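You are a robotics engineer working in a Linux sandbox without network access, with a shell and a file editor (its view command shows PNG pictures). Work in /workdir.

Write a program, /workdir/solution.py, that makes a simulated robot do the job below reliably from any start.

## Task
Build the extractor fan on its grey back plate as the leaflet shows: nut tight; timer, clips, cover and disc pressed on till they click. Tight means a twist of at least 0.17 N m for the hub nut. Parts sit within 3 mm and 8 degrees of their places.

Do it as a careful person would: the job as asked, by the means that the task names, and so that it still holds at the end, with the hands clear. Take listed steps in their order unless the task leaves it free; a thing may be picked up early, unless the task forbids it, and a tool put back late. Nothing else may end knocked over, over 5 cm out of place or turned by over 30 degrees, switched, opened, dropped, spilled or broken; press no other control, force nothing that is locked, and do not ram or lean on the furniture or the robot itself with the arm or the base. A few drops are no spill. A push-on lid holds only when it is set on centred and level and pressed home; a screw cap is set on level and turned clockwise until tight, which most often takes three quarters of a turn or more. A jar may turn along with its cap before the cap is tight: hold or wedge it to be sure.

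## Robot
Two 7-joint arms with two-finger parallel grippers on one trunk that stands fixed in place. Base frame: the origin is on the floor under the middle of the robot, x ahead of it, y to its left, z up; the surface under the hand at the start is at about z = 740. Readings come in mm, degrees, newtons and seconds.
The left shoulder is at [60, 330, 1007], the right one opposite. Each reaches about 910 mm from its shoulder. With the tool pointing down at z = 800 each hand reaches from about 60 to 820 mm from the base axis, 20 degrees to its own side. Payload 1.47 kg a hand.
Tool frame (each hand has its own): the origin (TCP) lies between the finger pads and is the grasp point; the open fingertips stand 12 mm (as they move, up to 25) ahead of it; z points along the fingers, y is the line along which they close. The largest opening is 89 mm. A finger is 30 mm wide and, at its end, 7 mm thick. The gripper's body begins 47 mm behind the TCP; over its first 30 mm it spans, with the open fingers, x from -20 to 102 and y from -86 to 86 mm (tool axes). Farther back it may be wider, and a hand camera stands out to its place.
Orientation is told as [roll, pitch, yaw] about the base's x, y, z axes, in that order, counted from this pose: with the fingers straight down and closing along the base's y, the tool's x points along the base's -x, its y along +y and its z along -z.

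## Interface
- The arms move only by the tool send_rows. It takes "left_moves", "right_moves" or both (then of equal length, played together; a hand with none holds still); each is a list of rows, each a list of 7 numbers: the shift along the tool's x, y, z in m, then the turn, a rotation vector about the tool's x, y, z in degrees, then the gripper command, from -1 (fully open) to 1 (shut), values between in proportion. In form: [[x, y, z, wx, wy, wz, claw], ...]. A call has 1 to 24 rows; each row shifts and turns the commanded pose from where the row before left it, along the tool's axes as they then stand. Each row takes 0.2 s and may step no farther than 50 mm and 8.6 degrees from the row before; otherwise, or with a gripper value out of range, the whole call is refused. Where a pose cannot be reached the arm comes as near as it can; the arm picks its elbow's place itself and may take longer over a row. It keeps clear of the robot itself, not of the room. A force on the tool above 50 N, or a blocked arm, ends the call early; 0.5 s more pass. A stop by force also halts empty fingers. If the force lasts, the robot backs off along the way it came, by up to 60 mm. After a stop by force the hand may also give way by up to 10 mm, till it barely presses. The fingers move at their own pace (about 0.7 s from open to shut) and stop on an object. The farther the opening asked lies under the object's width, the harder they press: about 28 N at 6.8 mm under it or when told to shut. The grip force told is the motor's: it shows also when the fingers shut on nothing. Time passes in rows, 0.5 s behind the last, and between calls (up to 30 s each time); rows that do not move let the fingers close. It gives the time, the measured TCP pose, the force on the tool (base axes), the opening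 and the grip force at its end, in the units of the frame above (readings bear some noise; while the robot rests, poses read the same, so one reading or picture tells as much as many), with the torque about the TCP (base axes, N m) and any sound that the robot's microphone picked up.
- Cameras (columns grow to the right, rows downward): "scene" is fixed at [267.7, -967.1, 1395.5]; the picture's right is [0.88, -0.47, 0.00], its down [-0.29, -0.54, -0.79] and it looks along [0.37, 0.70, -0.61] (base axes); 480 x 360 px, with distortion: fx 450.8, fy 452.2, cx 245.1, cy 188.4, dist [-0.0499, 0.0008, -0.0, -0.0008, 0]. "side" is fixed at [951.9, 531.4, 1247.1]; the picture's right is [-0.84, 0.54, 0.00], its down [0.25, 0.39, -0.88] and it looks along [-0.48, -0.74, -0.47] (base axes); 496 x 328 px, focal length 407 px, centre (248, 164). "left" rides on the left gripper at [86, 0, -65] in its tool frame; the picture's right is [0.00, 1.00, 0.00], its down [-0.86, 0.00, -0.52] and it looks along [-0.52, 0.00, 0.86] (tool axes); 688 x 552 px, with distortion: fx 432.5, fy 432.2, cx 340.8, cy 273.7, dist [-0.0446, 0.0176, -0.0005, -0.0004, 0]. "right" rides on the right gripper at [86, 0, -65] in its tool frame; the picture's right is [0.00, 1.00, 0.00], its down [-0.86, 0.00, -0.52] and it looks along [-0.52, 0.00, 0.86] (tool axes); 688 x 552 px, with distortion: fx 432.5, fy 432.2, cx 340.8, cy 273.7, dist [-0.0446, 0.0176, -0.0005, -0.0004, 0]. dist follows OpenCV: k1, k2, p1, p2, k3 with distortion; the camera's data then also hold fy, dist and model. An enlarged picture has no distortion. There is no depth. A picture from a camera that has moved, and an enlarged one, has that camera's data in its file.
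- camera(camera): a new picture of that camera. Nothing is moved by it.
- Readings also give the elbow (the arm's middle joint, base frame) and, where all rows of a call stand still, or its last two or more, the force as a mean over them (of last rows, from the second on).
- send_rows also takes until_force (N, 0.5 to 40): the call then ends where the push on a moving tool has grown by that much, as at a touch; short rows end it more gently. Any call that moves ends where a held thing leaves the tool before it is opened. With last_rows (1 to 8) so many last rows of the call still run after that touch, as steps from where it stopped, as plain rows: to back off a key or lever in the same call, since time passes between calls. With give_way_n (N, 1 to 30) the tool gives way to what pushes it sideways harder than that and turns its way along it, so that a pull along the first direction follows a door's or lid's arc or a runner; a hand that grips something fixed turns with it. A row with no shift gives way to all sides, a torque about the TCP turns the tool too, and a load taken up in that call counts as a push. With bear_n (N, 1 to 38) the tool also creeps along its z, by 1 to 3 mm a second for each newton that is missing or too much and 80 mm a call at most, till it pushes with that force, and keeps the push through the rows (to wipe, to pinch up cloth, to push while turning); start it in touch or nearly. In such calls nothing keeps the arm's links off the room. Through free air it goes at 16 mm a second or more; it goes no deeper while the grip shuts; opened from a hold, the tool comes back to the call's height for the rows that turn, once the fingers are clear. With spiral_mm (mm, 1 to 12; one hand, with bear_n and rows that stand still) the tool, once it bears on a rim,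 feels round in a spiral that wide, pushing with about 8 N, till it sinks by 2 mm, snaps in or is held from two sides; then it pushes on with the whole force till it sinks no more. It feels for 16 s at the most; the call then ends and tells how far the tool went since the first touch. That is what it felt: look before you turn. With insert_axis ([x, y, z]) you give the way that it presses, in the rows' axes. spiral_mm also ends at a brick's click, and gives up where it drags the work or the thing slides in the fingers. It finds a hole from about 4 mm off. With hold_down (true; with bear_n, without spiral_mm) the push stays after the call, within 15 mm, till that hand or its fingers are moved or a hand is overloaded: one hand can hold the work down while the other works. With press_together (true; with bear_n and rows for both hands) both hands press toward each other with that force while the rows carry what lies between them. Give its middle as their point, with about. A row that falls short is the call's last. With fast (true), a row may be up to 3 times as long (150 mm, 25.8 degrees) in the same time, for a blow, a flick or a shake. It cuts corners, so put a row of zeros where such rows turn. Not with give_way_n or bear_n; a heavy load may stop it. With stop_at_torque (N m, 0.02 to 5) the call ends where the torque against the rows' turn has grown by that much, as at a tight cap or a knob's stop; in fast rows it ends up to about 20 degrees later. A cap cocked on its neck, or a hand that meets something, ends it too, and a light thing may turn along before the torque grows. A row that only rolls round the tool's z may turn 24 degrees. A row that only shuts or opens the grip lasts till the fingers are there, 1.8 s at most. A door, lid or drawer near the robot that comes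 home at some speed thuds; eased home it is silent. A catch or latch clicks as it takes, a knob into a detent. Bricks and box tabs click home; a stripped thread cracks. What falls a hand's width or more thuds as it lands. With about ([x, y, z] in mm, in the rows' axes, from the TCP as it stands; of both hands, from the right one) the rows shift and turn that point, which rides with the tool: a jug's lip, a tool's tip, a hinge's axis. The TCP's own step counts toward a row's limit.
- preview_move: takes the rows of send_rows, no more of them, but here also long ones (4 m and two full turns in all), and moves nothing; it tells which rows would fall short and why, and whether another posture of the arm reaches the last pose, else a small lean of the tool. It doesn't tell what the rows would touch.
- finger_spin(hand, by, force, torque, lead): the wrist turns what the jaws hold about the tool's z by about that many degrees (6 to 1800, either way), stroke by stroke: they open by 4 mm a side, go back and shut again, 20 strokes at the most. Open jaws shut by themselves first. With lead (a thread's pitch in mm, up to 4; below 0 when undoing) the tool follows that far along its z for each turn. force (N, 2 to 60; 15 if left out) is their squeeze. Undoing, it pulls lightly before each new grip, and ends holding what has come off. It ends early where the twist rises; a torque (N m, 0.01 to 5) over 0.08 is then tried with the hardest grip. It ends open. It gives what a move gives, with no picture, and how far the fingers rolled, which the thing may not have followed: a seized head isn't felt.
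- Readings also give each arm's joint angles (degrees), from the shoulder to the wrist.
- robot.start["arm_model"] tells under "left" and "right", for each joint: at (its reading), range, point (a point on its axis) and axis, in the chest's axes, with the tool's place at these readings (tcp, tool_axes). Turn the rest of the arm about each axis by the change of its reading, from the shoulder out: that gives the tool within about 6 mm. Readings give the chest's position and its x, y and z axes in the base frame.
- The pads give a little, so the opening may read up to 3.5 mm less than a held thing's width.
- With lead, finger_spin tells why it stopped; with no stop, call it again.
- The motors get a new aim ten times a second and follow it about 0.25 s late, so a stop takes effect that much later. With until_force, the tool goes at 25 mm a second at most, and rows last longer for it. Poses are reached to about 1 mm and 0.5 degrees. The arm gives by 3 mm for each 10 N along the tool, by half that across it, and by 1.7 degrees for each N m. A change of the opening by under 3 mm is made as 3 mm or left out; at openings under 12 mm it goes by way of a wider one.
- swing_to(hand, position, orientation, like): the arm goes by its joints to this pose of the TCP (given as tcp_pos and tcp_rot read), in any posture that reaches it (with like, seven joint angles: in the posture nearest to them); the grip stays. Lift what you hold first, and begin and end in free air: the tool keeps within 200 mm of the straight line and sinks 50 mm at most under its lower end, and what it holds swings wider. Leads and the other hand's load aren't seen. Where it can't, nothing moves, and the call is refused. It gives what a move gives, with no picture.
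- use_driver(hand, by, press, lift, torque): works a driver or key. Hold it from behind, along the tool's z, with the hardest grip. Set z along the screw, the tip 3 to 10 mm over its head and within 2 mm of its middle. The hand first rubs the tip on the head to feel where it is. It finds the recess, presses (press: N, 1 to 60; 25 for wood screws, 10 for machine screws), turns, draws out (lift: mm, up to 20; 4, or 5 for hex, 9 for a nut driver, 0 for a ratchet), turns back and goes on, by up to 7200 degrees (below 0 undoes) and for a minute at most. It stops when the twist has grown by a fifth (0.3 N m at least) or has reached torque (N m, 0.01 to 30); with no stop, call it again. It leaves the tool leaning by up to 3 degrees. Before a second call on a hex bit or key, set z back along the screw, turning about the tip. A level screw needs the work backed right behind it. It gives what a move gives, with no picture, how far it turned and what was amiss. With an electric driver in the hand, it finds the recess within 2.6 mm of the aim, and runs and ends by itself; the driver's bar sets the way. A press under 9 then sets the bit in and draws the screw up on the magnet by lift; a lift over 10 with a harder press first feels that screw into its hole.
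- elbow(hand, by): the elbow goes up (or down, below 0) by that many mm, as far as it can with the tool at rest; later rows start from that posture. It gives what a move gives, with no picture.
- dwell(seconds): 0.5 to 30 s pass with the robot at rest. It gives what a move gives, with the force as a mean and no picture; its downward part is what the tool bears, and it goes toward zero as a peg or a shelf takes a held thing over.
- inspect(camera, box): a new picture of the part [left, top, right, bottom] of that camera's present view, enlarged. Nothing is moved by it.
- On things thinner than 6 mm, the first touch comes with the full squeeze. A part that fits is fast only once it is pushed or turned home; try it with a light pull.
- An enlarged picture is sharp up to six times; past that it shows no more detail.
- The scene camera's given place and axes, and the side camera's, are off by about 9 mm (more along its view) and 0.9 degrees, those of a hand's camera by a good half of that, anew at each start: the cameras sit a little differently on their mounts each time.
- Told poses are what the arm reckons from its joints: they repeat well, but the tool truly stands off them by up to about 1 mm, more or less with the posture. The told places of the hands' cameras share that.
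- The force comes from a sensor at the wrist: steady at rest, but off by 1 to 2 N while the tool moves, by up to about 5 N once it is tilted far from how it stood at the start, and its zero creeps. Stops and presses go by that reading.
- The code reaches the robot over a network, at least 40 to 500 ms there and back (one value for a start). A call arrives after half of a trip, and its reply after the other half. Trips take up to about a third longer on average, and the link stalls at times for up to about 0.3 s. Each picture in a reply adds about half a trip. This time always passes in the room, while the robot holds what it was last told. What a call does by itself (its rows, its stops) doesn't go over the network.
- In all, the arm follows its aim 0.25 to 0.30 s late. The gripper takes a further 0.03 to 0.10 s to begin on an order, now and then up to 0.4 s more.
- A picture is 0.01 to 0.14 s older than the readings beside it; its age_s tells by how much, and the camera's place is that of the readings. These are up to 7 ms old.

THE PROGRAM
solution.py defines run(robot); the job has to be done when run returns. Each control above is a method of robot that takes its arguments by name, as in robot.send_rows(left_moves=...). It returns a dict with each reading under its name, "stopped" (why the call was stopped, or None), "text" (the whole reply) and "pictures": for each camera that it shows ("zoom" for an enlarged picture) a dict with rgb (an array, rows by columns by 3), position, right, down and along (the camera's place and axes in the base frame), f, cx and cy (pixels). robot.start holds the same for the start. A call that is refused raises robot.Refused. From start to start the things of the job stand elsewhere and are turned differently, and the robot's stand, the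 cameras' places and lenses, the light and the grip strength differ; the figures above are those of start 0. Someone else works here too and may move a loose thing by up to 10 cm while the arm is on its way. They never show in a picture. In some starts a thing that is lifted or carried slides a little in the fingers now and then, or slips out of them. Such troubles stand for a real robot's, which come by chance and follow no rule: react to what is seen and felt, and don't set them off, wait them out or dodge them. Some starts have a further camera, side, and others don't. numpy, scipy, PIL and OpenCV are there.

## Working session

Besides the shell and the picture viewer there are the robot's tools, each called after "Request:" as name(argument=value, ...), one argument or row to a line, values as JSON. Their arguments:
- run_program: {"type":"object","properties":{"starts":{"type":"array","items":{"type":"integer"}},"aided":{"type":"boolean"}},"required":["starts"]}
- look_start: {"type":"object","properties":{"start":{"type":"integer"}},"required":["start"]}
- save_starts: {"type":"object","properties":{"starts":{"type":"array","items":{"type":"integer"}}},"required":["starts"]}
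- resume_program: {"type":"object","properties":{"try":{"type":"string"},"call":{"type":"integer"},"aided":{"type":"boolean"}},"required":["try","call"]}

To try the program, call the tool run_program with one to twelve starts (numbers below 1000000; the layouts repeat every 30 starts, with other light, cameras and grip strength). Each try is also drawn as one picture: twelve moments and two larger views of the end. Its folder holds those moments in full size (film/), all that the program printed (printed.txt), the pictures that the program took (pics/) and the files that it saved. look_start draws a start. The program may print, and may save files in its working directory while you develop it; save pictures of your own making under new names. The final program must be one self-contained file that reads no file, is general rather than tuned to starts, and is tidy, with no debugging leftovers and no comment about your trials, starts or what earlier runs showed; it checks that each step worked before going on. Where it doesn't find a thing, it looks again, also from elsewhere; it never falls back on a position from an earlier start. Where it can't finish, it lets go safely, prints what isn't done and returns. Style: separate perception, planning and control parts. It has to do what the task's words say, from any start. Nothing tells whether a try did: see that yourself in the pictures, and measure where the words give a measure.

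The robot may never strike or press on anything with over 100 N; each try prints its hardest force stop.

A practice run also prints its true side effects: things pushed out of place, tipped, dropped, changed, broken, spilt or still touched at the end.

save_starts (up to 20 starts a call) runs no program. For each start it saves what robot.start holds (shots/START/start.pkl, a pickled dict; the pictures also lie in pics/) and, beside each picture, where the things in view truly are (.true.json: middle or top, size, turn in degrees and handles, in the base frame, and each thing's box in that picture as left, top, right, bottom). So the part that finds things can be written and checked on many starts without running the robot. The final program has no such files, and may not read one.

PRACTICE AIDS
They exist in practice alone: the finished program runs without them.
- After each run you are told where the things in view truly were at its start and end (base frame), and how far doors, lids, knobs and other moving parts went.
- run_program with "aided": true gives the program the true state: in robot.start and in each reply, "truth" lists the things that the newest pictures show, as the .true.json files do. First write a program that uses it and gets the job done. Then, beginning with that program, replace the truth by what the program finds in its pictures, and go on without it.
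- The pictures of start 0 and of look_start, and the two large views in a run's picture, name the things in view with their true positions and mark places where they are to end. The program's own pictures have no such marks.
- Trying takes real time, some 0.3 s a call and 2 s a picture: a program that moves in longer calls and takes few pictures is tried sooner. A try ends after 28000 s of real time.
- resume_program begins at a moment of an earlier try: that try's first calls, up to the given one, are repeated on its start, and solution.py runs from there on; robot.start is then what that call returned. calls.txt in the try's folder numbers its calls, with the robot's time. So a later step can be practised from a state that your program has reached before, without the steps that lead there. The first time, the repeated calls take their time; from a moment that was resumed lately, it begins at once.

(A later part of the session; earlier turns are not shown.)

Request:
run_program(
  starts=[202,203,204,205,206,207,208,209],
)

```text
start 202: the program ran to its end; ended at 699 s after 465 calls; force stops 0; side effects: none; picture: runs/056_start202/film.png
truly, at the start (base frame, mm): fan back plate middle [442.0, -161.0, 755.0], turned 92.0 degrees; motor mount middle [317.0, 57.0, 745.0], turned 135.0 degrees; motor mount middle [609.0, -69.0, 745.0], turned 95.0 degrees; motor mount middle [586.0, -24.0, 745.0], turned 157.0 degrees; fan motor middle [626.0, 83.0, 773.0], turned -109.0 degrees; impeller middle [524.0, 231.0, 753.0], turned -58.0 degrees; draught shutter middle [749.0, 146.0, 750.0], turned 30.0 degrees; capacitor middle [406.0, 172.0, 760.0], turned -173.0 degrees; push clip middle [596.0, -120.0, 747.0], turned 178.0 degrees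; push clip middle [339.0, 206.0, 747.0], turned 104.0 degrees; push clip middle [428.0, 16.0, 747.0], turned 160.0 degrees; hub nut middle [384.0, 73.0, 746.0], turned 54.0 degrees; timer module middle [517.0, -6.0, 752.0], turned 107.0 degrees; grille cover middle [628.0, -385.0, 791.0], turned -88.0 degrees; trim disc middle [304.0, -115.0, 749.0], turned 167.0 degrees
truly, at the end (base frame, mm): fan back plate middle [444.0, -158.0, 755.0], turned 92.0 degrees; motor mount middle [480.0, -177.0, 749.0], turned 136.0 degrees; motor mount middle [443.0, -118.0, 749.0], turned 97.0 degrees; motor mount middle [410.0, -179.0, 749.0], turned 98.0 degrees; fan motor middle [444.0, -148.0, 788.0], turned 91.0 degrees; impeller middle [444.0, -159.0, 796.0], turned -100.0 degrees; draught shutter middle [447.0, -219.0, 754.0], turned 93.0 degrees; capacitor middle [391.0, -92.0, 764.0], turned 149.0 degrees; push clip middle [443.0, -118.0, 766.0], turned -105.0 degrees; push clip middle [480.0, -177.0, 766.0], turned 17.0 degrees; push clip middle [410.0, -180.0, 766.0], turned 116.0 degrees; hub nut middle [444.0, -158.0, 816.0], turned 6.0 degrees; timer module middle [486.0, -87.0, 756.0], turned 93.0 degrees; grille cover middle [444.0, -158.0, 795.0], turned -88.0 degrees; trim disc middle [444.0, -158.0, 840.0], turned 34.0 degrees

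start 203: the program ran to its end; ended at 693 s after 440 calls; force stops 0; side effects: none; picture: runs/056_start203/film.png
truly, at the start (base frame, mm): fan back plate middle [463.0, -269.0, 755.0], turned 99.0 degrees; motor mount middle [426.0, -119.0, 745.0], turned -28.0 degrees; motor mount middle [496.0, 81.0, 745.0], turned 58.0 degrees; motor mount middle [442.0, -46.0, 745.0], turned 30.0 degrees; fan motor middle [593.0, -83.0, 773.0], turned 88.0 degrees; impeller middle [606.0, 44.0, 753.0], turned -23.0 degrees; draught shutter middle [406.0, 14.0, 750.0], turned -97.0 degrees; capacitor middle [543.0, 175.0, 760.0], turned -10.0 degrees; push clip middle [434.0, 105.0, 747.0], turned 77.0 degrees; push clip middle [371.0, -70.0, 747.0], turned -179.0 degrees; push clip middle [614.0, -277.0, 747.0], turned -101.0 degrees; hub nut middle [614.0, 169.0, 746.0], turned -12.0 degrees; timer module middle [370.0, 131.0, 752.0], turned -1.0 degrees; grille cover middle [644.0, -543.0, 791.0], turned -11.0 degrees; trim disc middle [388.0, -593.0, 749.0], turned -25.0 degrees
truly, at the end (base frame, mm): fan back plate middle [468.0, -268.0, 755.0], turned 99.0 degrees; motor mount middle [462.0, -228.0, 749.0], turned -47.0 degrees; motor mount middle [506.0, -282.0, 749.0], turned 66.0 degrees; motor mount middle [437.0, -293.0, 749.0], turned -21.0 degrees; fan motor middle [478.0, -271.0, 788.0], turned -22.0 degrees; impeller middle [468.0, -268.0, 796.0], turned -61.0 degrees; draught shutter middle [478.0, -330.0, 754.0], turned 99.0 degrees; capacitor middle [408.0, -209.0, 764.0], turned -49.0 degrees; push clip middle [506.0, -282.0, 766.0], turned 11.0 degrees; push clip middle [437.0, -293.0, 766.0], turned 175.0 degrees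; push clip middle [462.0, -228.0, 766.0], turned -3.0 degrees; hub nut middle [468.0, -268.0, 816.0], turned -67.0 degrees; timer module middle [502.0, -191.0, 756.0], turned -81.0 degrees; grille cover middle [468.0, -268.0, 795.0], turned 99.0 degrees; trim disc middle [468.0, -268.0, 840.0], turned 29.0 degrees

start 204: the program ran to its end; ended at 860 s after 452 calls; force stops 0; side effects: none; picture: runs/056_start204/film.png
truly, at the start (base frame, mm): fan back plate middle [370.0, -275.0, 755.0], turned 107.0 degrees; motor mount middle [527.0, -207.0, 745.0], turned -114.0 degrees; motor mount middle [585.0, -374.0, 745.0], turned -42.0 degrees; motor mount middle [533.0, -172.0, 745.0], turned -173.0 degrees; fan motor middle [518.0, -54.0, 773.0], turned 151.0 degrees; impeller middle [593.0, 132.0, 753.0], turned -106.0 degrees; draught shutter middle [314.0, 102.0, 750.0], turned 54.0 degrees; capacitor middle [393.0, 251.0, 760.0], turned -166.0 degrees; push clip middle [475.0, 30.0, 747.0], turned -70.0 degrees; push clip middle [348.0, -3.0, 747.0], turned 162.0 degrees; push clip middle [618.0, -279.0, 747.0], turned -112.0 degrees; hub nut middle [572.0, -298.0, 746.0], turned 1.0 degrees; timer module middle [366.0, -103.0, 752.0], turned 14.0 degrees; grille cover middle [548.0, -534.0, 791.0], turned -86.0 degrees; trim disc middle [358.0, -535.0, 749.0], turned 170.0 degrees; leaflet middle [798.0, -354.0, 873.0], turned -92.0 degrees
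truly, at the end (base frame, mm): fan back plate middle [372.0, -275.0, 755.0], turned 107.0 degrees; motor mount middle [345.0, -304.0, 749.0], turned 128.0 degrees; fan motor middle [365.0, -282.0, 788.0], turned -135.0 degrees; impeller middle [372.0, -275.0, 796.0], turned -136.0 degrees; draught shutter middle [391.0, -334.0, 754.0], turned -74.0 degrees; capacitor middle [305.0, -224.0, 764.0], turned 135.0 degrees; push clip middle [345.0, -304.0, 766.0], turned 163.0 degrees; push clip middle [361.0, -237.0, 766.0], turned -50.0 degrees; timer module middle [396.0, -195.0, 756.0], turned -73.0 degrees; grille cover middle [372.0, -275.0, 795.0], turned -73.0 degrees; trim disc middle [372.0, -275.0, 840.0], turned -128.0 degrees

start 205: the program ran to its end; ended at 956 s after 499 calls; force stops 0; side effects: none; picture: runs/056_start205/film.png
truly, at the start (base frame, mm): fan back plate middle [524.0, -317.0, 755.0], turned 35.0 degrees; motor mount middle [567.0, -105.0, 745.0], turned 86.0 degrees; motor mount middle [310.0, 83.0, 745.0], turned -97.0 degrees; motor mount middle [332.0, -174.0, 745.0], turned 165.0 degrees; fan motor middle [424.0, -114.0, 773.0], turned 54.0 degrees; impeller middle [495.0, 63.0, 753.0], turned -72.0 degrees; draught shutter middle [320.0, -283.0, 750.0], turned -79.0 degrees; capacitor middle [286.0, -100.0, 760.0], turned 179.0 degrees; push clip middle [636.0, -95.0, 747.0], turned -5.0 degrees; push clip middle [399.0, 165.0, 747.0], turned 171.0 degrees; push clip middle [291.0, -180.0, 747.0], turned -85.0 degrees; hub nut middle [280.0, -39.0, 746.0], turned 93.0 degrees; timer module middle [317.0, 19.0, 752.0], turned 118.0 degrees; grille cover middle [531.0, -656.0, 791.0], turned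 -148.0 degrees; trim disc middle [287.0, -370.0, 749.0], turned -92.0 degrees
truly, at the end (base frame, mm): fan back plate middle [527.0, -316.0, 755.0], turned 35.0 degrees; motor mount middle [491.0, -299.0, 749.0], turned -175.0 degrees; fan motor middle [536.0, -311.0, 788.0], turned 34.0 degrees; impeller middle [527.0, -317.0, 796.0], turned -113.0 degrees; draught shutter middle [478.0, -352.0, 754.0], turned -145.0 degrees; capacitor middle [554.0, -237.0, 764.0], turned 153.0 degrees; push clip middle [560.0, -293.0, 766.0], turned -31.0 degrees; push clip middle [531.0, -356.0, 766.0], turned 26.0 degrees; push clip middle [491.0, -299.0, 766.0], turned -140.0 degrees; hub nut middle [527.0, -316.0, 816.0], turned 34.0 degrees; timer module middle [611.0, -313.0, 756.0], turned 35.0 degrees; grille cover middle [527.0, -316.0, 795.0], turned 35.0 degrees; trim disc middle [527.0, -316.0, 840.0], turned -57.0 degrees

start 206: the program ran to its end; ended at 671 s after 434 calls; force stops 0; side effects: none; picture: runs/056_start206/film.png
truly, at the start (base frame, mm): fan back plate middle [454.0, -172.0, 755.0], turned -91.0 degrees; motor mount middle [576.0, -232.0, 745.0], turned -9.0 degrees; motor mount middle [575.0, -57.0, 745.0], turned -152.0 degrees; motor mount middle [500.0, -20.0, 745.0], turned -6.0 degrees; fan motor middle [592.0, 70.0, 773.0], turned 163.0 degrees; impeller middle [434.0, 106.0, 753.0], turned -101.0 degrees; draught shutter middle [281.0, -282.0, 750.0], turned 169.0 degrees; capacitor middle [457.0, 249.0, 760.0], turned 117.0 degrees; push clip middle [438.0, 22.0, 747.0], turned 79.0 degrees; push clip middle [280.0, -82.0, 747.0], turned 25.0 degrees; push clip middle [640.0, -117.0, 747.0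], turned -13.0 degrees; hub nut middle [409.0, -35.0, 746.0], turned 14.0 degrees; timer module middle [346.0, -10.0, 752.0], turned -9.0 degrees; grille cover middle [553.0, -617.0, 791.0], turned -41.0 degrees; trim disc middle [349.0, -389.0, 749.0], turned 20.0 degrees; leaflet middle [786.0, -169.0, 873.0], turned -94.0 degrees
truly, at the end (base frame, mm): fan back plate middle [455.0, -170.0, 755.0], turned -91.0 degrees; motor mount middle [454.0, -211.0, 749.0], turned 19.0 degrees; motor mount middle [421.0, -150.0, 749.0], turned -155.0 degrees; motor mount middle [491.0, -151.0, 749.0], turned -83.0 degrees; fan motor middle [455.0, -180.0, 788.0], turned -92.0 degrees; impeller middle [454.0, -170.0, 796.0], turned -134.0 degrees; draught shutter middle [457.0, -108.0, 754.0], turned -90.0 degrees; capacitor middle [504.0, -239.0, 764.0], turned 51.0 degrees; push clip middle [455.0, -210.0, 766.0], turned 109.0 degrees; push clip middle [421.0, -150.0, 766.0], turned -51.0 degrees; hub nut middle [455.0, -170.0, 816.0], turned -37.0 degrees; timer module middle [409.0, -239.0, 756.0], turned -91.0 degrees; grille cover middle [455.0, -170.0, 795.0], turned 89.0 degrees; trim disc middle [455.0, -170.0, 840.0], turned 35.0 degrees

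start 207: the program ran to its end; ended at 1057 s after 631 calls; force stops 0; side effects: none; picture: runs/056_start207/film.png
truly, at the start (base frame, mm): fan back plate middle [634.0, -164.0, 755.0], turned -91.0 degrees; motor mount middle [737.0, 68.0, 745.0], turned 7.0 degrees; motor mount middle [752.0, -95.0, 745.0], turned 73.0 degrees; motor mount middle [480.0, -285.0, 745.0], turned 57.0 degrees; fan motor middle [472.0, -69.0, 773.0], turned -59.0 degrees; impeller middle [627.0, 329.0, 753.0], turned 7.0 degrees; draught shutter middle [461.0, 270.0, 750.0], turned 144.0 degrees; capacitor middle [683.0, 131.0, 760.0], turned -153.0 degrees; push clip middle [815.0, 24.0, 747.0], turned 18.0 degrees; push clip middle [711.0, -11.0, 747.0], turned 109.0 degrees; push clip middle [515.0, 179.0, 747.0], turned -164.0 degrees; hub nut middle [513.0, 56.0, 746.0], turned -142.0 degrees; timer module middle [626.0, 30.0, 752.0], turned -32.0 degrees; grille cover middle [685.0, -459.0, 791.0], turned -164.0 degrees; trim disc middle [779.0, -292.0, 749.0], turned 27.0 degrees; leaflet middle [968.0, -157.0, 873.0], turned -85.0 degrees
truly, at the end (base frame, mm): fan back plate middle [638.0, -163.0, 755.0], turned -91.0 degrees; motor mount middle [604.0, -142.0, 749.0], turned -9.0 degrees; motor mount middle [637.0, -203.0, 749.0], turned 86.0 degrees; motor mount middle [674.0, -144.0, 749.0], turned 37.0 degrees; fan motor middle [647.0, -158.0, 788.0], turned 28.0 degrees; impeller middle [639.0, -164.0, 796.0], turned -25.0 degrees; draught shutter middle [641.0, -101.0, 754.0], turned 89.0 degrees; capacitor middle [687.0, -232.0, 764.0], turned -172.0 degrees; push clip middle [673.0, -144.0, 766.0], turned 36.0 degrees;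 push clip middle [638.0, -203.0, 766.0], turned 153.0 degrees; push clip middle [604.0, -143.0, 766.0], turned 121.0 degrees; hub nut middle [638.0, -163.0, 816.0], turned -177.0 degrees; timer module middle [592.0, -232.0, 756.0], turned -91.0 degrees; grille cover middle [638.0, -163.0, 795.0], turned -91.0 degrees; trim disc middle [638.0, -163.0, 840.0], turned 96.0 degrees

start 208: the program ran to its end; ended at 862 s after 458 calls; force stops 0; side effects: none; picture: runs/056_start208/film.png
truly, at the start (base frame, mm): fan back plate middle [468.0, -346.0, 755.0], turned -68.0 degrees; motor mount middle [327.0, -350.0, 745.0], turned -65.0 degrees; motor mount middle [308.0, -71.0, 745.0], turned 72.0 degrees; motor mount middle [286.0, -388.0, 745.0], turned 128.0 degrees; fan motor middle [672.0, -18.0, 773.0], turned -6.0 degrees; impeller middle [539.0, -53.0, 753.0], turned -2.0 degrees; draught shutter middle [448.0, -158.0, 750.0], turned 47.0 degrees; capacitor middle [387.0, 77.0, 760.0], turned 57.0 degrees; push clip middle [670.0, -306.0, 747.0], turned -83.0 degrees; push clip middle [315.0, -216.0, 747.0], turned -137.0 degrees; push clip middle [460.0, 16.0, 747.0], turned -70.0 degrees; hub nut middle [293.0, -140.0, 746.0], turned -44.0 degrees; timer module middle [252.0, -16.0, 752.0], turned -56.0 degrees; grille cover middle [543.0, -627.0, 791.0], turned 45.0 degrees; trim disc middle [297.0, -622.0, 749.0], turned -9.0 degrees
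truly, at the end (base frame, mm): fan back plate middle [472.0, -346.0, 755.0], turned -68.0 degrees; motor mount middle [486.0, -383.0, 749.0], turned -43.0 degrees; motor mount middle [432.0, -340.0, 749.0], turned 78.0 degrees; motor mount middle [497.0, -314.0, 749.0], turned 120.0 degrees; fan motor middle [475.0, -355.0, 788.0], turned -70.0 degrees; impeller middle [472.0, -347.0, 796.0], turned -44.0 degrees; draught shutter middle [449.0, -289.0, 754.0], turned -69.0 degrees; capacitor middle [543.0, -391.0, 764.0], turned 8.0 degrees; push clip middle [497.0, -314.0, 766.0], turned -92.0 degrees; push clip middle [487.0, -383.0, 766.0], turned 125.0 degrees; push clip middle [432.0, -340.0, 766.0], turned -122.0 degrees; hub nut middle [472.0, -346.0, 816.0], turned -5.0 degrees; timer module middle [456.0, -427.0, 756.0], turned -69.0 degrees; grille cover middle [472.0, -346.0, 795.0], turned 112.0 degrees; trim disc middle [472.0, -346.0, 840.0], turned 27.0 degrees

start 209: the program ran to its end; ended at 727 s after 467 calls; force stops 0; side effects: none; picture: runs/056_start209/film.png
truly, at the start (base frame, mm): fan back plate middle [603.0, -313.0, 755.0], turned -165.0 degrees; motor mount middle [568.0, 46.0, 745.0], turned -169.0 degrees; motor mount middle [673.0, -158.0, 745.0], turned 43.0 degrees; motor mount middle [515.0, -448.0, 745.0], turned 127.0 degrees; fan motor middle [518.0, -129.0, 773.0], turned 133.0 degrees; impeller middle [720.0, 22.0, 753.0], turned 67.0 degrees; draught shutter middle [400.0, -140.0, 750.0], turned 104.0 degrees; capacitor middle [540.0, 227.0, 760.0], turned 66.0 degrees; push clip middle [499.0, 16.0, 747.0], turned 77.0 degrees; push clip middle [411.0, 97.0, 747.0], turned 11.0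 degrees; push clip middle [368.0, 53.0, 747.0], turned -149.0 degrees; hub nut middle [436.0, -229.0, 746.0], turned 13.0 degrees; timer module middle [569.0, 120.0, 752.0], turned -112.0 degrees; grille cover middle [607.0, -610.0, 791.0], turned 24.0 degrees; trim disc middle [426.0, -456.0, 749.0], turned -86.0 degrees; leaflet middle [882.0, -302.0, 873.0], turned -92.0 degrees
truly, at the end (base frame, mm): fan back plate middle [609.0, -312.0, 755.0], turned -168.0 degrees; motor mount middle [636.0, -343.0, 749.0], turned 58.0 degrees; motor mount middle [569.0, -320.0, 749.0], turned 63.0 degrees; fan motor middle [613.0, -303.0, 788.0], turned 70.0 degrees; impeller middle [610.0, -312.0, 796.0], turned 47.0 degrees; draught shutter middle [671.0, -300.0, 754.0], turned 12.0 degrees; capacitor middle [552.0, -375.0, 764.0], turned 33.0 degrees; push clip middle [570.0, -320.0, 766.0], turned 59.0 degrees; push clip middle [622.0, -274.0, 766.0], turned 37.0 degrees; push clip middle [636.0, -342.0, 766.0], turned 117.0 degrees; hub nut middle [609.0, -312.0, 816.0], turned -11.0 degrees; timer module middle [531.0, -282.0, 756.0], turned -168.0 degrees; grille cover middle [609.0, -312.0, 795.0], turned 12.0 degrees; trim disc middle [609.0, -312.0, 840.0], turned -75.0 degrees
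```

```bash
cd /workdir && ./sm.sh 056 | fold -w 230; cat runs/056*/printed.txt
```

```text
## /workdir/runs/056_start202 
 cal0.76 cal0.96 cal0.99 weak-motor0.36 weak-clip0.32 | capac: d0.0 | timer: d5.1 snap@15 p0.6 | shutt: fetch-left-t12 !!the shutter has been moved!! | shutt: fetch-left-t12 d-0.2 | mount: d0.5 | mount: d-0.1 | mount: d0.3 | motor
: d0.2 | clip: d0.8 snap@26 p-1.3 | clip: d0.7 snap@19 p-1.3 | clip: d1.4 snap@17 p-0.9 | impel: fetch-left-t0 d25.6 d0.4 | nut: d8.3 T0.31 turned2162.26 T0.32 | cover: d1.8 snap@31 p-0.3 | disc: d0.7 snap@29 p-1.9
## /workdir/runs/056_start203 
 cal0.98 cal1.0 | capac: d12.6 d-0.1 | timer: d7.0 d5.0 snap@16 p0.1 | shutt: d-0.3 | mount: d0.1 | mount: d0.2 | mount: d0.2 | motor: d0.3 | clip: d1.5 snap@17 p-1.2 | clip: d0.9 snap@18 p-1.2 | clip: d1.4 snap@14 p-0.9 | impel: 
d-0.2 | nut: fetch-left-t0 d6.9 T0.28 turned2156.73 T0.27 | cover: held[-0.08, 0.13, 0.14, 0.2, -0.01, -2.11, 0.71] d2.0 snap@29 p0.0 | disc: d0.6 snap@22 p-1.8
## /workdir/runs/056_start204 
 cal0.99 cal0.99 | capac: fetch-left-t0 !!the fingers missed the capacitor!! | capac: fetch-left-t0 refit-capa0.15 MOVED !!the capacitor has been moved!! | capac: fetch-left-t0 d0.1 | timer: d7.4 d5.8 snap@27 p-0.0 | shutt: d0.0 |
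 mount: d0.9 | mount: d-0.0 | mount: d0.0 | motor: d0.0 | clip: d0.8 snap@20 p-1.4 | clip: d1.3 snap@21 p-1.2 | clip: d1.8 snap@27 p-0.9 | impel: d-0.5 | nut: d7.9 T0.26 turned2154.47 T0.29 | cover: d1.7 snap@25 p-0.3 | disc: d11.
5 d1.0 snap@19 p-1.7
## /workdir/runs/056_start205 
 cal0.99 cal0.99 | capac: d0.2 | timer: d6.3 snap@20 p-0.3 | shutt: d-0.4 | mount: d0.4 | mount: d0.2 | mount: d-0.5 | motor: LEFT !!the motor has slipped from the fingers!! | motor: d0.1 | clip: d0.5 snap@21 p-1.3 | clip: d1.1 sn
ap@24 p-1.4 | clip: d1.2 snap@17 p-1.0 | impel: d-0.0 | nut: d7.6 T0.26 turned2158.2 T0.29 | cover: LEFT !!the cover has slipped from the fingers!! | cover: d1.4 snap@22 p-0.6 | disc: d0.4 snap@26 p-1.9
## /workdir/runs/056_start206 
 cal0.98 cal0.99 | capac: d-0.2 | timer: d6.9 d6.6 snap@22 p-0.2 | shutt: d-0.0 | mount: d0.3 | mount: d0.3 | mount: d-0.1 | motor: d-0.2 | clip: d1.3 snap@24 p-1.4 | clip: d0.8 snap@22 p-0.9 | clip: d0.7 snap@17 p-1.7 | impel: d3
5.7 d0.0 | nut: d8.1 T0.26 turned2157.68 T0.26 | cover: d1.6 snap@28 p-0.3 | disc: d1.1 snap@27 p-1.8
## /workdir/runs/056_start207 
 cal0.98 cal0.96 | capac: fetch-left-t0 d-0.6 | timer: LEFT !!the timer has slipped from the fingers!! | timer: refit-back0.44 d5.2 snap@21 p-0.1 | shutt: fetch-left-t0 d-0.6 | mount: fetch-right-t12 d-0.2 | mount: LEFT !!the moun
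t has slipped from the fingers!! | mount: d0.1 | mount: fetch-left-t12 d-0.1 | motor: d0.1 | clip: fetch-right-t12 d0.2 snap@29 p-1.9 refit-back0.45 | clip: fetch-left-t32 d0.7 snap@26 p-1.2 | clip: d0.4 snap@29 p-1.1 | impel: fet
ch-left-t0 d-0.1 | nut: LEFT !!the nut has slipped from the fingers!! | nut: d6.8 T0.24 turned2161.79 T0.32 | cover: d1.4 snap@22 p-0.4 | disc: fetch-right-t12 d0.4 snap@20 p-2.0
## /workdir/runs/056_start208 
 cal0.99 cal0.98 | capac: d-0.0 | timer: d6.8 d4.8 snap@24 p-0.5 | shutt: d-0.2 | mount: d-0.3 | mount: d-0.1 | mount: d0.0 | motor: held[-0.59, -0.1, 7.11, 0.08, 0.18, -0.09, 0.75] d0.1 | clip: d0.4 snap@21 p-1.9 | clip: d1.3 sna
p@29 p-1.1 | clip: d1.1 snap@31 p-1.4 | impel: d-0.2 | nut: thud@0 LEFT !!the nut has slipped from the fingers!! | nut: d6.8 T0.26 turned2163.48 T0.32 | cover: held[0.12, -0.42, 6.42, -0.15, -0.21, -0.53, 0.66] d1.6 snap@29 p-0.7 
| disc: d0.8 snap@28 p-1.8
## /workdir/runs/056_start209 
 cal0.98 cal0.98 weak-impeller0.42 weak-motor0.41 | capac: fetch-left-t0 d-0.1 | timer: d5.3 snap@25 p-0.3 | shutt: d0.2 | mount: d0.1 | mount: d-0.3 | mount: d-0.2 | motor: refit-moto0.05 MOVED !!the motor has been moved!! | moto
r: d-0.2 | clip: d0.8 snap@21 p-1.3 | clip: d0.9 snap@14 p-1.1 | clip: d0.9 snap@23 p-1.2 | impel: fetch-right-t12 d24.5 d-0.4 | nut: d7.3 T0.31 turned2156.98 T0.24 | cover: d1.8 snap@18 p-0.4 | disc: d0.4 snap@28 p-1.9
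```

```bash
cd /workdir && ls pics | head -50; ls runs | head -8; ls runs/001*/pics runs/002*/pics 2>/dev/null | head -40
```

```text
a.png
m.png
m1.png
m2.png
003_start0
004_start0
005_start0
006_start0
007_start0
008_start0
009_start0
010_start0
```

```bash
cd /workdir && ls runs/003_start0 runs/003_start0/pics runs/004_start0/pics | head -70; ls runs/056_start209 | head -20
```

```text
runs/003_start0:
calls.txt
film
film.png
pics
printed.txt
solution.py

runs/003_start0/pics:
000_left.json
000_left.png
000_right.json
000_right.png
000_scene.json
000_scene.png
000_side.json
000_side.png
002_right.json
002_right.png
003_zoom.json
003_zoom.png
004_zoom.json
004_zoom.png
005_zoom.json
005_zoom.png

runs/004_start0/pics:
000_left.json
000_left.png
000_right.json
000_right.png
000_scene.json
000_scene.png
000_side.json
000_side.png
002_right.json
002_right.png
003_zoom.json
003_zoom.png
004_zoom.json
004_zoom.png
005_zoom.json
005_zoom.png
006_zoom.json
006_zoom.png
007_zoom.json
007_zoom.png
008_zoom.json
008_zoom.png
009_zoom.json
009_zoom.png
010_zoom.json
010_zoom.png
011_zoom.json
011_zoom.png
calls.txt
film
film.png
k001.pkl
k001_survey_cover.jpg
k002.pkl
k002_refit_capacitor.jpg
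k003.pkl
k003_refit_capacitor.jpg
k004.pkl
k004_held_capacitor.jpg
k005.pkl
k005_refit_plate.jpg
k006.pkl
k006_refit_plate.jpg
k007.pkl
k007_seated_capacitor.jpg
k008.pkl
k008_refit_timer.jpg
k009.pkl
```

View /workdir/runs/003_start0/pics/003_zoom.png

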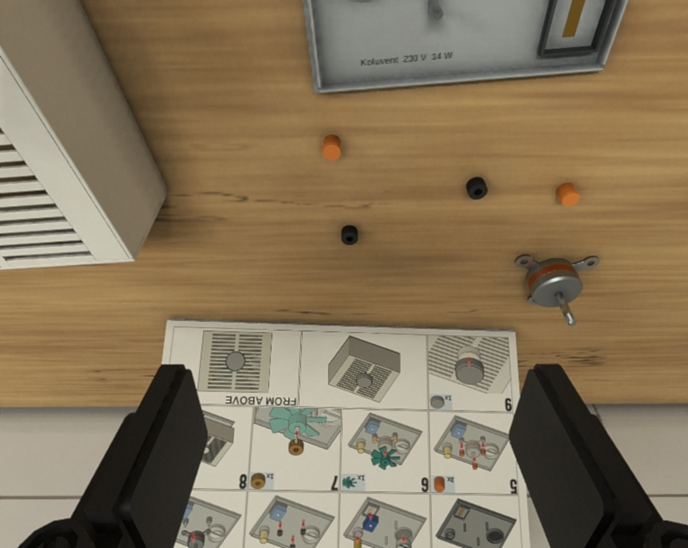

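View /workdir/runs/056_start209/film.png

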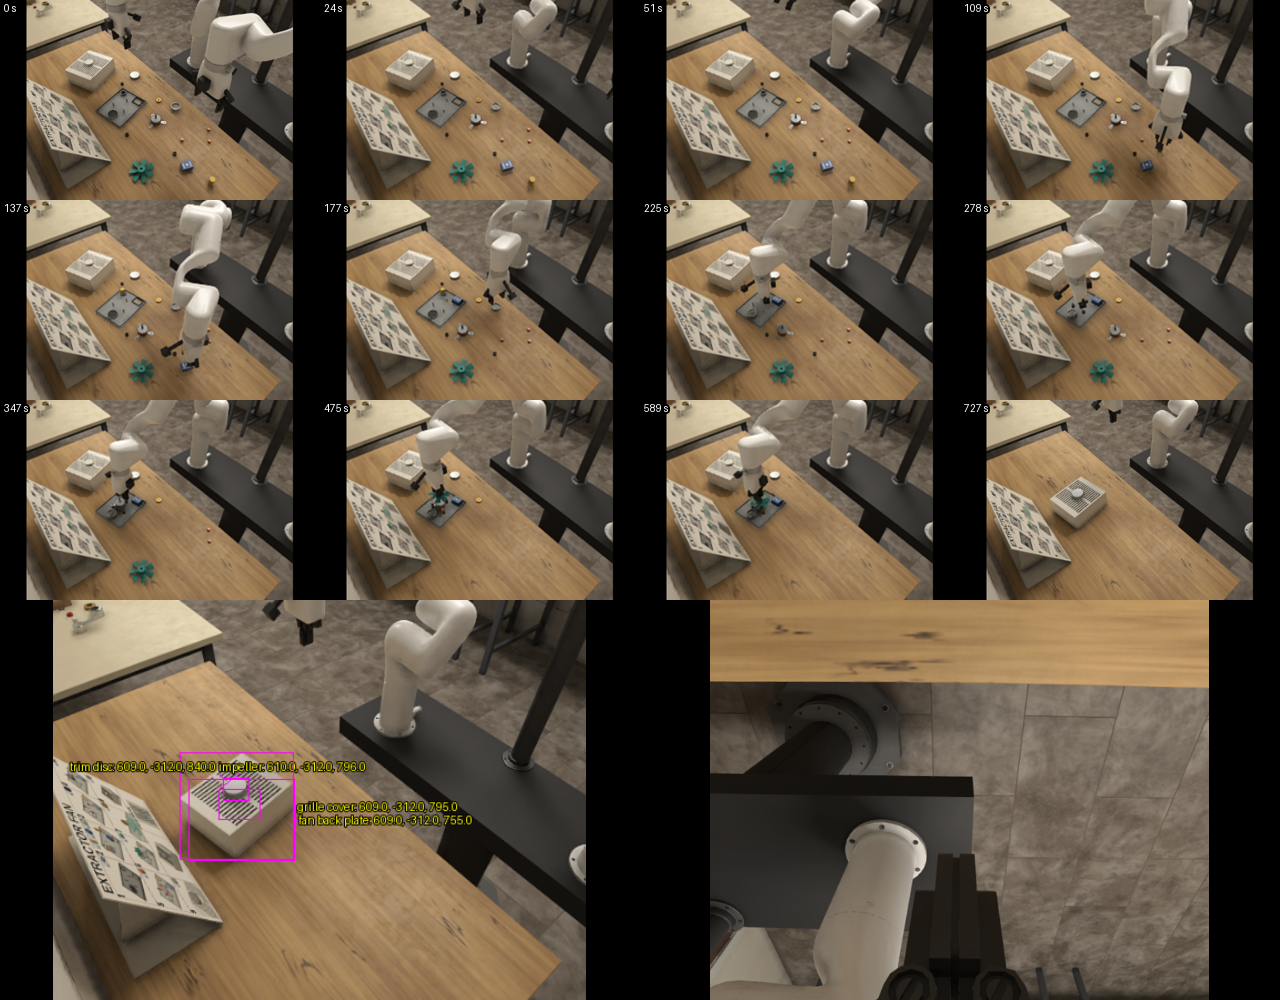

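Request:
run_program(
  starts=[210,211,212,213,214,215,216,217,218,219],
)

```text
start 210: the program ran to its end; ended at 819 s after 519 calls; force stops 0; side effects: none; picture: runs/057_start210/film.png
truly, at the start (base frame, mm): fan back plate middle [491.0, -231.0, 755.0], turned 94.0 degrees; motor mount middle [716.0, -299.0, 745.0], turned -142.0 degrees; motor mount middle [664.0, -190.0, 745.0], turned 135.0 degrees; motor mount middle [665.0, 21.0, 745.0], turned 61.0 degrees; fan motor middle [773.0, -96.0, 773.0], turned -123.0 degrees; impeller middle [542.0, 68.0, 753.0], turned -51.0 degrees; draught shutter middle [426.0, 47.0, 750.0], turned 63.0 degrees; capacitor middle [476.0, -78.0, 760.0], turned -160.0 degrees; push clip middle [670.0, -111.0, 747.0], turned 72.0 degrees; push clip middle [478.0, -29.0, 747.0], turned -42.0 degrees; push clip middle [623.0, -313.0, 747.0], turned -12.0 degrees; hub nut middle [615.0, 174.0, 746.0], turned 121.0 degrees; timer module middle [546.0, 210.0, 752.0], turned -12.0 degrees; grille cover middle [591.0, -564.0, 791.0], turned -86.0 degrees; trim disc middle [428.0, -515.0, 749.0], turned -66.0 degrees
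truly, at the end (base frame, mm): fan back plate middle [494.0, -230.0, 755.0], turned 93.0 degrees; motor mount middle [492.0, -189.0, 749.0], turned 168.0 degrees; motor mount middle [530.0, -248.0, 749.0], turned 63.0 degrees; fan motor middle [503.0, -234.0, 788.0], turned -28.0 degrees; impeller middle [494.0, -231.0, 796.0], turned -95.0 degrees; draught shutter middle [498.0, -291.0, 754.0], turned -87.0 degrees; capacitor middle [440.0, -165.0, 764.0], turned 156.0 degrees; push clip middle [530.0, -247.0, 766.0], turned 30.0 degrees; push clip middle [492.0, -190.0, 766.0], turned 81.0 degrees; hub nut middle [494.0, -230.0, 816.0], turned 154.0 degrees; timer module middle [535.0, -157.0, 756.0], turned -86.0 degrees; grille cover middle [494.0, -230.0, 795.0], turned -86.0 degrees; trim disc middle [494.0, -230.0, 840.0], turned -18.0 degrees

start 211: the program ran to its end; ended at 813 s after 489 calls; force stops 0; side effects: none; picture: runs/057_start211/film.png
truly, at the start (base frame, mm): fan back plate middle [358.0, -197.0, 755.0], turned 6.0 degrees; motor mount middle [477.0, -60.0, 745.0], turned -155.0 degrees; motor mount middle [239.0, 64.0, 745.0], turned -125.0 degrees; motor mount middle [375.0, -38.0, 745.0], turned -38.0 degrees; fan motor middle [578.0, -167.0, 773.0], turned 80.0 degrees; impeller middle [542.0, 118.0, 753.0], turned -2.0 degrees; draught shutter middle [379.0, 158.0, 750.0], turned 38.0 degrees; capacitor middle [414.0, 82.0, 760.0], turned 177.0 degrees; push clip middle [328.0, -32.0, 747.0], turned -21.0 degrees; push clip middle [455.0, 185.0, 747.0], turned -117.0 degrees; push clip middle [426.0, 5.0, 747.0], turned -177.0 degrees; hub nut middle [271.0, 147.0, 746.0], turned -67.0 degrees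; timer module middle [289.0, 232.0, 752.0], turned -19.0 degrees; grille cover middle [568.0, -525.0, 791.0], turned 173.0 degrees; trim disc middle [628.0, -297.0, 749.0], turned 0.0 degrees; leaflet middle [793.0, -39.0, 873.0], turned -96.0 degrees
truly, at the end (base frame, mm): fan back plate middle [359.0, -195.0, 755.0], turned 6.0 degrees; motor mount middle [336.0, -163.0, 749.0], turned -168.0 degrees; motor mount middle [399.0, -192.0, 749.0], turned -107.0 degrees; fan motor middle [353.0, -187.0, 788.0], turned 124.0 degrees; impeller middle [359.0, -196.0, 796.0], turned -29.0 degrees; draught shutter middle [297.0, -201.0, 754.0], turned 5.0 degrees; capacitor middle [421.0, -139.0, 764.0], turned 151.0 degrees; push clip middle [399.0, -191.0, 766.0], turned -60.0 degrees; push clip middle [342.0, -232.0, 766.0], turned -96.0 degrees; push clip middle [335.0, -163.0, 766.0], turned 68.0 degrees; hub nut middle [359.0, -195.0, 816.0], turned -110.0 degrees; timer module middle [433.0, -233.0, 756.0], turned 6.0 degrees; grille cover middle [359.0, -195.0, 795.0], turned -174.0 degrees; trim disc middle [359.0, -195.0, 840.0], turned 67.0 degrees

start 212: the program ran to its end; ended at 866 s after 545 calls; force stops 0; side effects: none; picture: runs/057_start212/film.png
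truly, at the start (base frame, mm): fan back plate middle [467.0, -213.0, 755.0], turned 4.0 degrees; motor mount middle [585.0, 137.0, 745.0], turned -56.0 degrees; motor mount middle [499.0, 226.0, 745.0], turned 22.0 degrees; motor mount middle [521.0, -76.0, 745.0], turned 98.0 degrees; fan motor middle [583.0, 21.0, 773.0], turned 148.0 degrees; impeller middle [485.0, 316.0, 753.0], turned 165.0 degrees; draught shutter middle [298.0, 217.0, 750.0], turned 35.0 degrees; capacitor middle [481.0, -60.0, 760.0], turned 122.0 degrees; push clip middle [421.0, 55.0, 747.0], turned -82.0 degrees; push clip middle [557.0, -70.0, 747.0], turned -123.0 degrees; push clip middle [321.0, 153.0, 747.0], turned -100.0 degrees; hub nut middle [393.0, 123.0, 746.0], turned -19.0 degrees; timer module middle [645.0, 183.0, 752.0], turned -168.0 degrees; grille cover middle [609.0, -530.0, 791.0], turned 102.0 degrees; trim disc middle [408.0, -429.0, 749.0], turned 99.0 degrees; leaflet middle [783.0, -41.0, 873.0], turned -92.0 degrees
truly, at the end (base frame, mm): fan back plate middle [469.0, -211.0, 755.0], turned 4.0 degrees; motor mount middle [509.0, -208.0, 749.0], turned 40.0 degrees; fan motor middle [464.0, -202.0, 788.0], turned 123.0 degrees; impeller middle [469.0, -210.0, 796.0], turned 92.0 degrees; draught shutter middle [408.0, -215.0, 754.0], turned 4.0 degrees; capacitor middle [534.0, -156.0, 764.0], turned 116.0 degrees; push clip middle [447.0, -177.0, 766.0], turned 177.0 degrees; push clip middle [509.0, -208.0, 766.0], turned -179.0 degrees; push clip middle [452.0, -247.0, 766.0], turned -51.0 degrees; hub nut middle [469.0, -211.0, 816.0], turned -63.0 degrees; timer module middle [542.0, -251.0, 756.0], turned -176.0 degrees; grille cover middle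 [469.0, -211.0, 795.0], turned -176.0 degrees; trim disc middle [469.0, -211.0, 840.0], turned 148.0 degrees

start 213: the program ran to its end; ended at 781 s after 461 calls; force stops 0; side effects: none; picture: runs/057_start213/film.png
truly, at the start (base frame, mm): fan back plate middle [567.0, -260.0, 755.0], turned 10.0 degrees; motor mount middle [289.0, 65.0, 745.0], turned -95.0 degrees; motor mount middle [365.0, -145.0, 745.0], turned -149.0 degrees; motor mount middle [308.0, 101.0, 745.0], turned 127.0 degrees; fan motor middle [554.0, -59.0, 773.0], turned -65.0 degrees; impeller middle [662.0, 69.0, 753.0], turned -179.0 degrees; draught shutter middle [404.0, 112.0, 750.0], turned 86.0 degrees; capacitor middle [466.0, 243.0, 760.0], turned -166.0 degrees; push clip middle [455.0, -121.0, 747.0], turned -27.0 degrees; push clip middle [372.0, 59.0, 747.0], turned 73.0 degrees; push clip middle [306.0, -306.0, 747.0], turned 7.0 degrees; hub nut middle [407.0, -303.0, 746.0], turned 44.0 degrees; timer module middle [428.0, 18.0, 752.0], turned 100.0 degrees; grille cover middle [553.0, -507.0, 791.0], turned -97.0 degrees; trim disc middle [379.0, -368.0, 749.0], turned -86.0 degrees
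truly, at the end (base frame, mm): fan back plate middle [569.0, -259.0, 755.0], turned 10.0 degrees; motor mount middle [543.0, -228.0, 749.0], turned -119.0 degrees; motor mount middle [609.0, -252.0, 749.0], turned 150.0 degrees; motor mount middle [555.0, -296.0, 749.0], turned 47.0 degrees; fan motor middle [566.0, -268.0, 788.0], turned -111.0 degrees; impeller middle [569.0, -258.0, 796.0], turned 145.0 degrees; draught shutter middle [509.0, -269.0, 754.0], turned 9.0 degrees; capacitor middle [627.0, -198.0, 764.0], turned -173.0 degrees; push clip middle [609.0, -252.0, 766.0], turned -48.0 degrees; push clip middle [555.0, -296.0, 766.0], turned 97.0 degrees; push clip middle [544.0, -228.0, 766.0], turned -43.0 degrees; hub nut middle [569.0, -259.0, 816.0], turned 66.0 degrees; timer module middle [646.0, -291.0, 756.0], turned 9.0 degrees; grille cover middle [569.0, -259.0, 795.0], turned 10.0 degrees; trim disc middle [569.0, -259.0, 840.0], turned -61.0 degrees

start 214: the program ran to its end; ended at 709 s after 464 calls; force stops 0; side effects: none; picture: runs/057_start214/film.png
truly, at the start (base frame, mm): fan back plate middle [489.0, -272.0, 755.0], turned -1.0 degrees; motor mount middle [387.0, -148.0, 745.0], turned 73.0 degrees; motor mount middle [442.0, 307.0, 745.0], turned -130.0 degrees; motor mount middle [387.0, 89.0, 745.0], turned 83.0 degrees; fan motor middle [504.0, -17.0, 773.0], turned 154.0 degrees; impeller middle [533.0, 116.0, 753.0], turned -94.0 degrees; draught shutter middle [304.0, -150.0, 750.0], turned -74.0 degrees; capacitor middle [278.0, 150.0, 760.0], turned 1.0 degrees; push clip middle [653.0, 103.0, 747.0], turned 123.0 degrees; push clip middle [380.0, 130.0, 747.0], turned 90.0 degrees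; push clip middle [346.0, -14.0, 747.0], turned 144.0 degrees; hub nut middle [241.0, -77.0, 746.0], turned 55.0 degrees; timer module middle [404.0, -87.0, 752.0], turned 62.0 degrees; grille cover middle [601.0, -524.0, 791.0], turned 45.0 degrees; trim disc middle [336.0, -442.0, 749.0], turned 80.0 degrees; leaflet middle [781.0, -142.0, 873.0], turned -95.0 degrees
truly, at the end (base frame, mm): fan back plate middle [490.0, -269.0, 755.0], turned -1.0 degrees; motor mount middle [531.0, -270.0, 749.0], turned -31.0 degrees; motor mount middle [469.0, -303.0, 749.0], turned 93.0 degrees; motor mount middle [471.0, -234.0, 749.0], turned 38.0 degrees; fan motor middle [486.0, -260.0, 788.0], turned 118.0 degrees; impeller middle [489.0, -270.0, 796.0], turned -143.0 degrees; draught shutter middle [429.0, -268.0, 754.0], turned 179.0 degrees; capacitor middle [560.0, -221.0, 764.0], turned -29.0 degrees; push clip middle [471.0, -234.0, 766.0], turned -42.0 degrees; push clip middle [470.0, -303.0, 766.0], turned 104.0 degrees; push clip middle [530.0, -270.0, 766.0], turned 98.0 degrees; hub nut middle [490.0, -269.0, 816.0], turned 6.0 degrees; timer module middle [560.0, -315.0, 756.0], turned 178.0 degrees; grille cover middle [490.0, -269.0, 795.0], turned -1.0 degrees; trim disc middle [490.0, -269.0, 840.0], turned 93.0 degrees

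start 215: the program ran to its end; ended at 696 s after 446 calls; force stops 1, the hardest at 50 N; side effects: none; picture: runs/057_start215/film.png
truly, at the start (base frame, mm): fan back plate middle [367.0, -250.0, 755.0], turned -1.0 degrees; motor mount middle [375.0, -379.0, 745.0], turned -165.0 degrees; motor mount middle [555.0, -220.0, 745.0], turned 148.0 degrees; motor mount middle [562.0, -273.0, 745.0], turned -23.0 degrees; fan motor middle [461.0, -39.0, 773.0], turned -62.0 degrees; impeller middle [504.0, 166.0, 753.0], turned 46.0 degrees; draught shutter middle [540.0, -140.0, 750.0], turned 56.0 degrees; capacitor middle [335.0, 165.0, 760.0], turned 94.0 degrees; push clip middle [647.0, -119.0, 747.0], turned -32.0 degrees; push clip middle [568.0, -44.0, 747.0], turned 61.0 degrees; push clip middle [396.0, 108.0, 747.0], turned -108.0 degrees; hub nut middle [233.0, -89.0, 746.0], turned -68.0 degrees; timer module middle [330.0, 91.0, 752.0], turned 28.0 degrees; grille cover middle [584.0, -479.0, 791.0], turned -93.0 degrees; trim disc middle [370.0, -474.0, 749.0], turned 96.0 degrees
truly, at the end (base frame, mm): fan back plate middle [367.0, -251.0, 755.0], turned 0.0 degrees; motor mount middle [407.0, -251.0, 749.0], turned 118.0 degrees; motor mount middle [347.0, -216.0, 749.0], turned 179.0 degrees; motor mount middle [347.0, -285.0, 749.0], turned -53.0 degrees; fan motor middle [362.0, -259.0, 788.0], turned -122.0 degrees; impeller middle [368.0, -251.0, 796.0], turned 14.0 degrees; draught shutter middle [306.0, -250.0, 754.0], turned -1.0 degrees; capacitor middle [435.0, -201.0, 764.0], turned 64.0 degrees; push clip middle [347.0, -216.0, 766.0], turned -44.0 degrees; push clip middle [407.0, -251.0, 766.0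], turned 16.0 degrees; push clip middle [347.0, -285.0, 766.0], turned -94.0 degrees; hub nut middle [367.0, -251.0, 816.0], turned -116.0 degrees; timer module middle [437.0, -296.0, 756.0], turned 0.0 degrees; grille cover middle [367.0, -251.0, 795.0], turned 0.0 degrees; trim disc middle [367.0, -251.0, 840.0], turned 156.0 degrees

start 216: the program ran to its end; ended at 792 s after 511 calls; force stops 0; side effects: none; picture: runs/057_start216/film.png
truly, at the start (base frame, mm): fan back plate middle [451.0, -246.0, 755.0], turned -89.0 degrees; motor mount middle [603.0, -139.0, 745.0], turned 115.0 degrees; motor mount middle [474.0, -86.0, 745.0], turned 148.0 degrees; motor mount middle [295.0, -25.0, 745.0], turned -81.0 degrees; fan motor middle [624.0, -240.0, 773.0], turned 142.0 degrees; impeller middle [561.0, -8.0, 753.0], turned -77.0 degrees; draught shutter middle [406.0, -89.0, 750.0], turned -28.0 degrees; capacitor middle [570.0, 91.0, 760.0], turned -6.0 degrees; push clip middle [415.0, 20.0, 747.0], turned 165.0 degrees; push clip middle [330.0, -294.0, 747.0], turned 3.0 degrees; push clip middle [331.0, -182.0, 747.0], turned -53.0 degrees; hub nut middle [286.0, 150.0, 746.0], turned -145.0 degrees; timer module middle [402.0, 232.0, 752.0], turned 63.0 degrees; grille cover middle [523.0, -494.0, 791.0], turned 50.0 degrees; trim disc middle [296.0, -425.0, 749.0], turned 113.0 degrees; leaflet middle [795.0, -280.0, 873.0], turned -91.0 degrees
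truly, at the end (base frame, mm): fan back plate middle [454.0, -246.0, 755.0], turned -90.0 degrees; fan motor middle [454.0, -256.0, 788.0], turned -91.0 degrees; impeller middle [454.0, -247.0, 796.0], turned -109.0 degrees; draught shutter middle [455.0, -184.0, 754.0], turned 90.0 degrees; capacitor middle [505.0, -314.0, 764.0], turned -103.0 degrees; push clip middle [420.0, -226.0, 766.0], turned 91.0 degrees; push clip middle [454.0, -286.0, 766.0], turned 109.0 degrees; hub nut middle [454.0, -246.0, 816.0], turned -166.0 degrees; timer module middle [409.0, -316.0, 756.0], turned 90.0 degrees; grille cover middle [454.0, -246.0, 795.0], turned 90.0 degrees; trim disc middle [454.0, -246.0, 840.0], turned 128.0 degrees

start 217: the program ran to its end; ended at 860 s after 451 calls; force stops 0; side effects: none; picture: runs/057_start217/film.png
truly, at the start (base frame, mm): fan back plate middle [557.0, -284.0, 755.0], turned 172.0 degrees; motor mount middle [268.0, 248.0, 745.0], turned -137.0 degrees; motor mount middle [468.0, -149.0, 745.0], turned 152.0 degrees; motor mount middle [424.0, 60.0, 745.0], turned -46.0 degrees; fan motor middle [357.0, -241.0, 773.0], turned -176.0 degrees; impeller middle [451.0, -47.0, 753.0], turned 74.0 degrees; draught shutter middle [263.0, -175.0, 750.0], turned 173.0 degrees; capacitor middle [358.0, -123.0, 760.0], turned -159.0 degrees; push clip middle [265.0, -241.0, 747.0], turned 35.0 degrees; push clip middle [460.0, 175.0, 747.0], turned -47.0 degrees; push clip middle [384.0, 233.0, 747.0], turned -73.0 degrees; hub nut middle [299.0, -92.0, 746.0], turned -177.0 degrees; timer module middle [448.0, 239.0, 752.0], turned -10.0 degrees; grille cover middle [444.0, -557.0, 791.0], turned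 -65.0 degrees; trim disc middle [353.0, -365.0, 749.0], turned -166.0 degrees
truly, at the end (base frame, mm): fan back plate middle [561.0, -282.0, 755.0], turned 173.0 degrees; motor mount middle [585.0, -249.0, 749.0], turned 123.0 degrees; motor mount middle [521.0, -277.0, 749.0], turned 42.0 degrees; motor mount middle [577.0, -319.0, 749.0], turned -83.0 degrees; fan motor middle [551.0, -280.0, 788.0], turned 172.0 degrees; impeller middle [562.0, -282.0, 796.0], turned 36.0 degrees; draught shutter middle [623.0, -290.0, 754.0], turned 173.0 degrees; capacitor middle [487.0, -323.0, 764.0], turned 163.0 degrees; push clip middle [521.0, -277.0, 766.0], turned -1.0 degrees; hub nut middle [561.0, -282.0, 816.0], turned 87.0 degrees; timer module middle [497.0, -229.0, 756.0], turned -7.0 degrees; grille cover middle [561.0, -282.0, 795.0], turned -7.0 degrees; trim disc middle [561.0, -282.0, 840.0], turned -127.0 degrees

start 218: the program ran to its end; ended at 979 s after 515 calls; force stops 1, the hardest at 50 N; side effects: none; picture: runs/057_start218/film.png
truly, at the start (base frame, mm): fan back plate middle [430.0, -175.0, 755.0], turned -83.0 degrees; motor mount middle [278.0, -50.0, 745.0], turned 136.0 degrees; motor mount middle [503.0, -33.0, 745.0], turned 176.0 degrees; motor mount middle [511.0, 48.0, 745.0], turned 109.0 degrees; fan motor middle [609.0, 25.0, 773.0], turned 54.0 degrees; impeller middle [588.0, 207.0, 753.0], turned 115.0 degrees; draught shutter middle [338.0, 6.0, 750.0], turned -170.0 degrees; capacitor middle [280.0, 23.0, 760.0], turned -28.0 degrees; push clip middle [266.0, 115.0, 747.0], turned 8.0 degrees; push clip middle [436.0, 262.0, 747.0], turned 6.0 degrees; push clip middle [451.0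, 8.0, 747.0], turned -80.0 degrees; hub nut middle [303.0, 260.0, 746.0], turned 86.0 degrees; timer module middle [400.0, 172.0, 752.0], turned -43.0 degrees; grille cover middle [508.0, -452.0, 791.0], turned -175.0 degrees; trim disc middle [309.0, -352.0, 749.0], turned -126.0 degrees; leaflet middle [802.0, -176.0, 873.0], turned -86.0 degrees
truly, at the end (base frame, mm): fan back plate middle [433.0, -174.0, 755.0], turned -83.0 degrees; motor mount middle [466.0, -149.0, 749.0], turned 69.0 degrees; motor mount middle [438.0, -214.0, 749.0], turned 135.0 degrees; motor mount middle [396.0, -158.0, 749.0], turned 128.0 degrees; fan motor middle [424.0, -169.0, 788.0], turned 155.0 degrees; impeller middle [433.0, -173.0, 796.0], turned 164.0 degrees; draught shutter middle [426.0, -112.0, 754.0], turned -83.0 degrees; capacitor middle [491.0, -235.0, 764.0], turned -100.0 degrees; push clip middle [465.0, -150.0, 766.0], turned -16.0 degrees; push clip middle [396.0, -158.0, 766.0], turned -77.0 degrees; push clip middle [438.0, -213.0, 766.0], turned -44.0 degrees; hub nut middle [433.0, -174.0, 816.0], turned -3.0 degrees; timer module middle [397.0, -248.0, 756.0], turned -84.0 degrees; grille cover middle [433.0, -174.0, 795.0], turned -83.0 degrees; trim disc middle [433.0, -174.0, 840.0], turned -119.0 degrees

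start 219: the program ran to its end; ended at 1091 s after 528 calls; force stops 0; side effects: none; picture: runs/057_start219/film.png
truly, at the start (base frame, mm): fan back plate middle [546.0, -156.0, 755.0], turned -107.0 degrees; motor mount middle [351.0, -84.0, 745.0], turned 26.0 degrees; motor mount middle [506.0, 256.0, 745.0], turned -70.0 degrees; motor mount middle [328.0, 82.0, 745.0], turned -155.0 degrees; fan motor middle [629.0, 142.0, 773.0], turned -8.0 degrees; impeller middle [355.0, 212.0, 753.0], turned 155.0 degrees; draught shutter middle [468.0, 132.0, 750.0], turned 123.0 degrees; capacitor middle [263.0, 41.0, 760.0], turned 156.0 degrees; push clip middle [509.0, 23.0, 747.0], turned 177.0 degrees; push clip middle [281.0, -214.0, 747.0], turned -179.0 degrees; push clip middle [400.0, -122.0, 747.0], turned -83.0 degrees; hub nut middle [464.0, 208.0, 746.0], turned 180.0 degrees; timer module middle [370.0, 28.0, 752.0], turned -64.0 degrees; grille cover middle [390.0, -484.0, 791.0], turned -53.0 degrees; trim disc middle [361.0, -194.0, 749.0], turned -95.0 degrees
truly, at the end (base frame, mm): fan back plate middle [550.0, -155.0, 755.0], turned -111.0 degrees; motor mount middle [536.0, -193.0, 749.0], turned -10.0 degrees; motor mount middle [590.0, -149.0, 749.0], turned 95.0 degrees; fan motor middle [560.0, -154.0, 788.0], turned 8.0 degrees; impeller middle [550.0, -154.0, 796.0], turned 117.0 degrees; draught shutter middle [572.0, -98.0, 754.0], turned 70.0 degrees; capacitor middle [572.0, -237.0, 764.0], turned 102.0 degrees; push clip middle [589.0, -149.0, 766.0], turned 126.0 degrees; push clip middle [525.0, -124.0, 766.0], turned 100.0 degrees; push clip middle [535.0, -193.0, 766.0], turned -59.0 degrees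; hub nut middle [550.0, -155.0, 816.0], turned 122.0 degrees; timer module middle [482.0, -204.0, 756.0], turned -111.0 degrees; grille cover middle [550.0, -155.0, 795.0], turned 69.0 degrees; trim disc middle [550.0, -155.0, 840.0], turned -116.0 degrees
```

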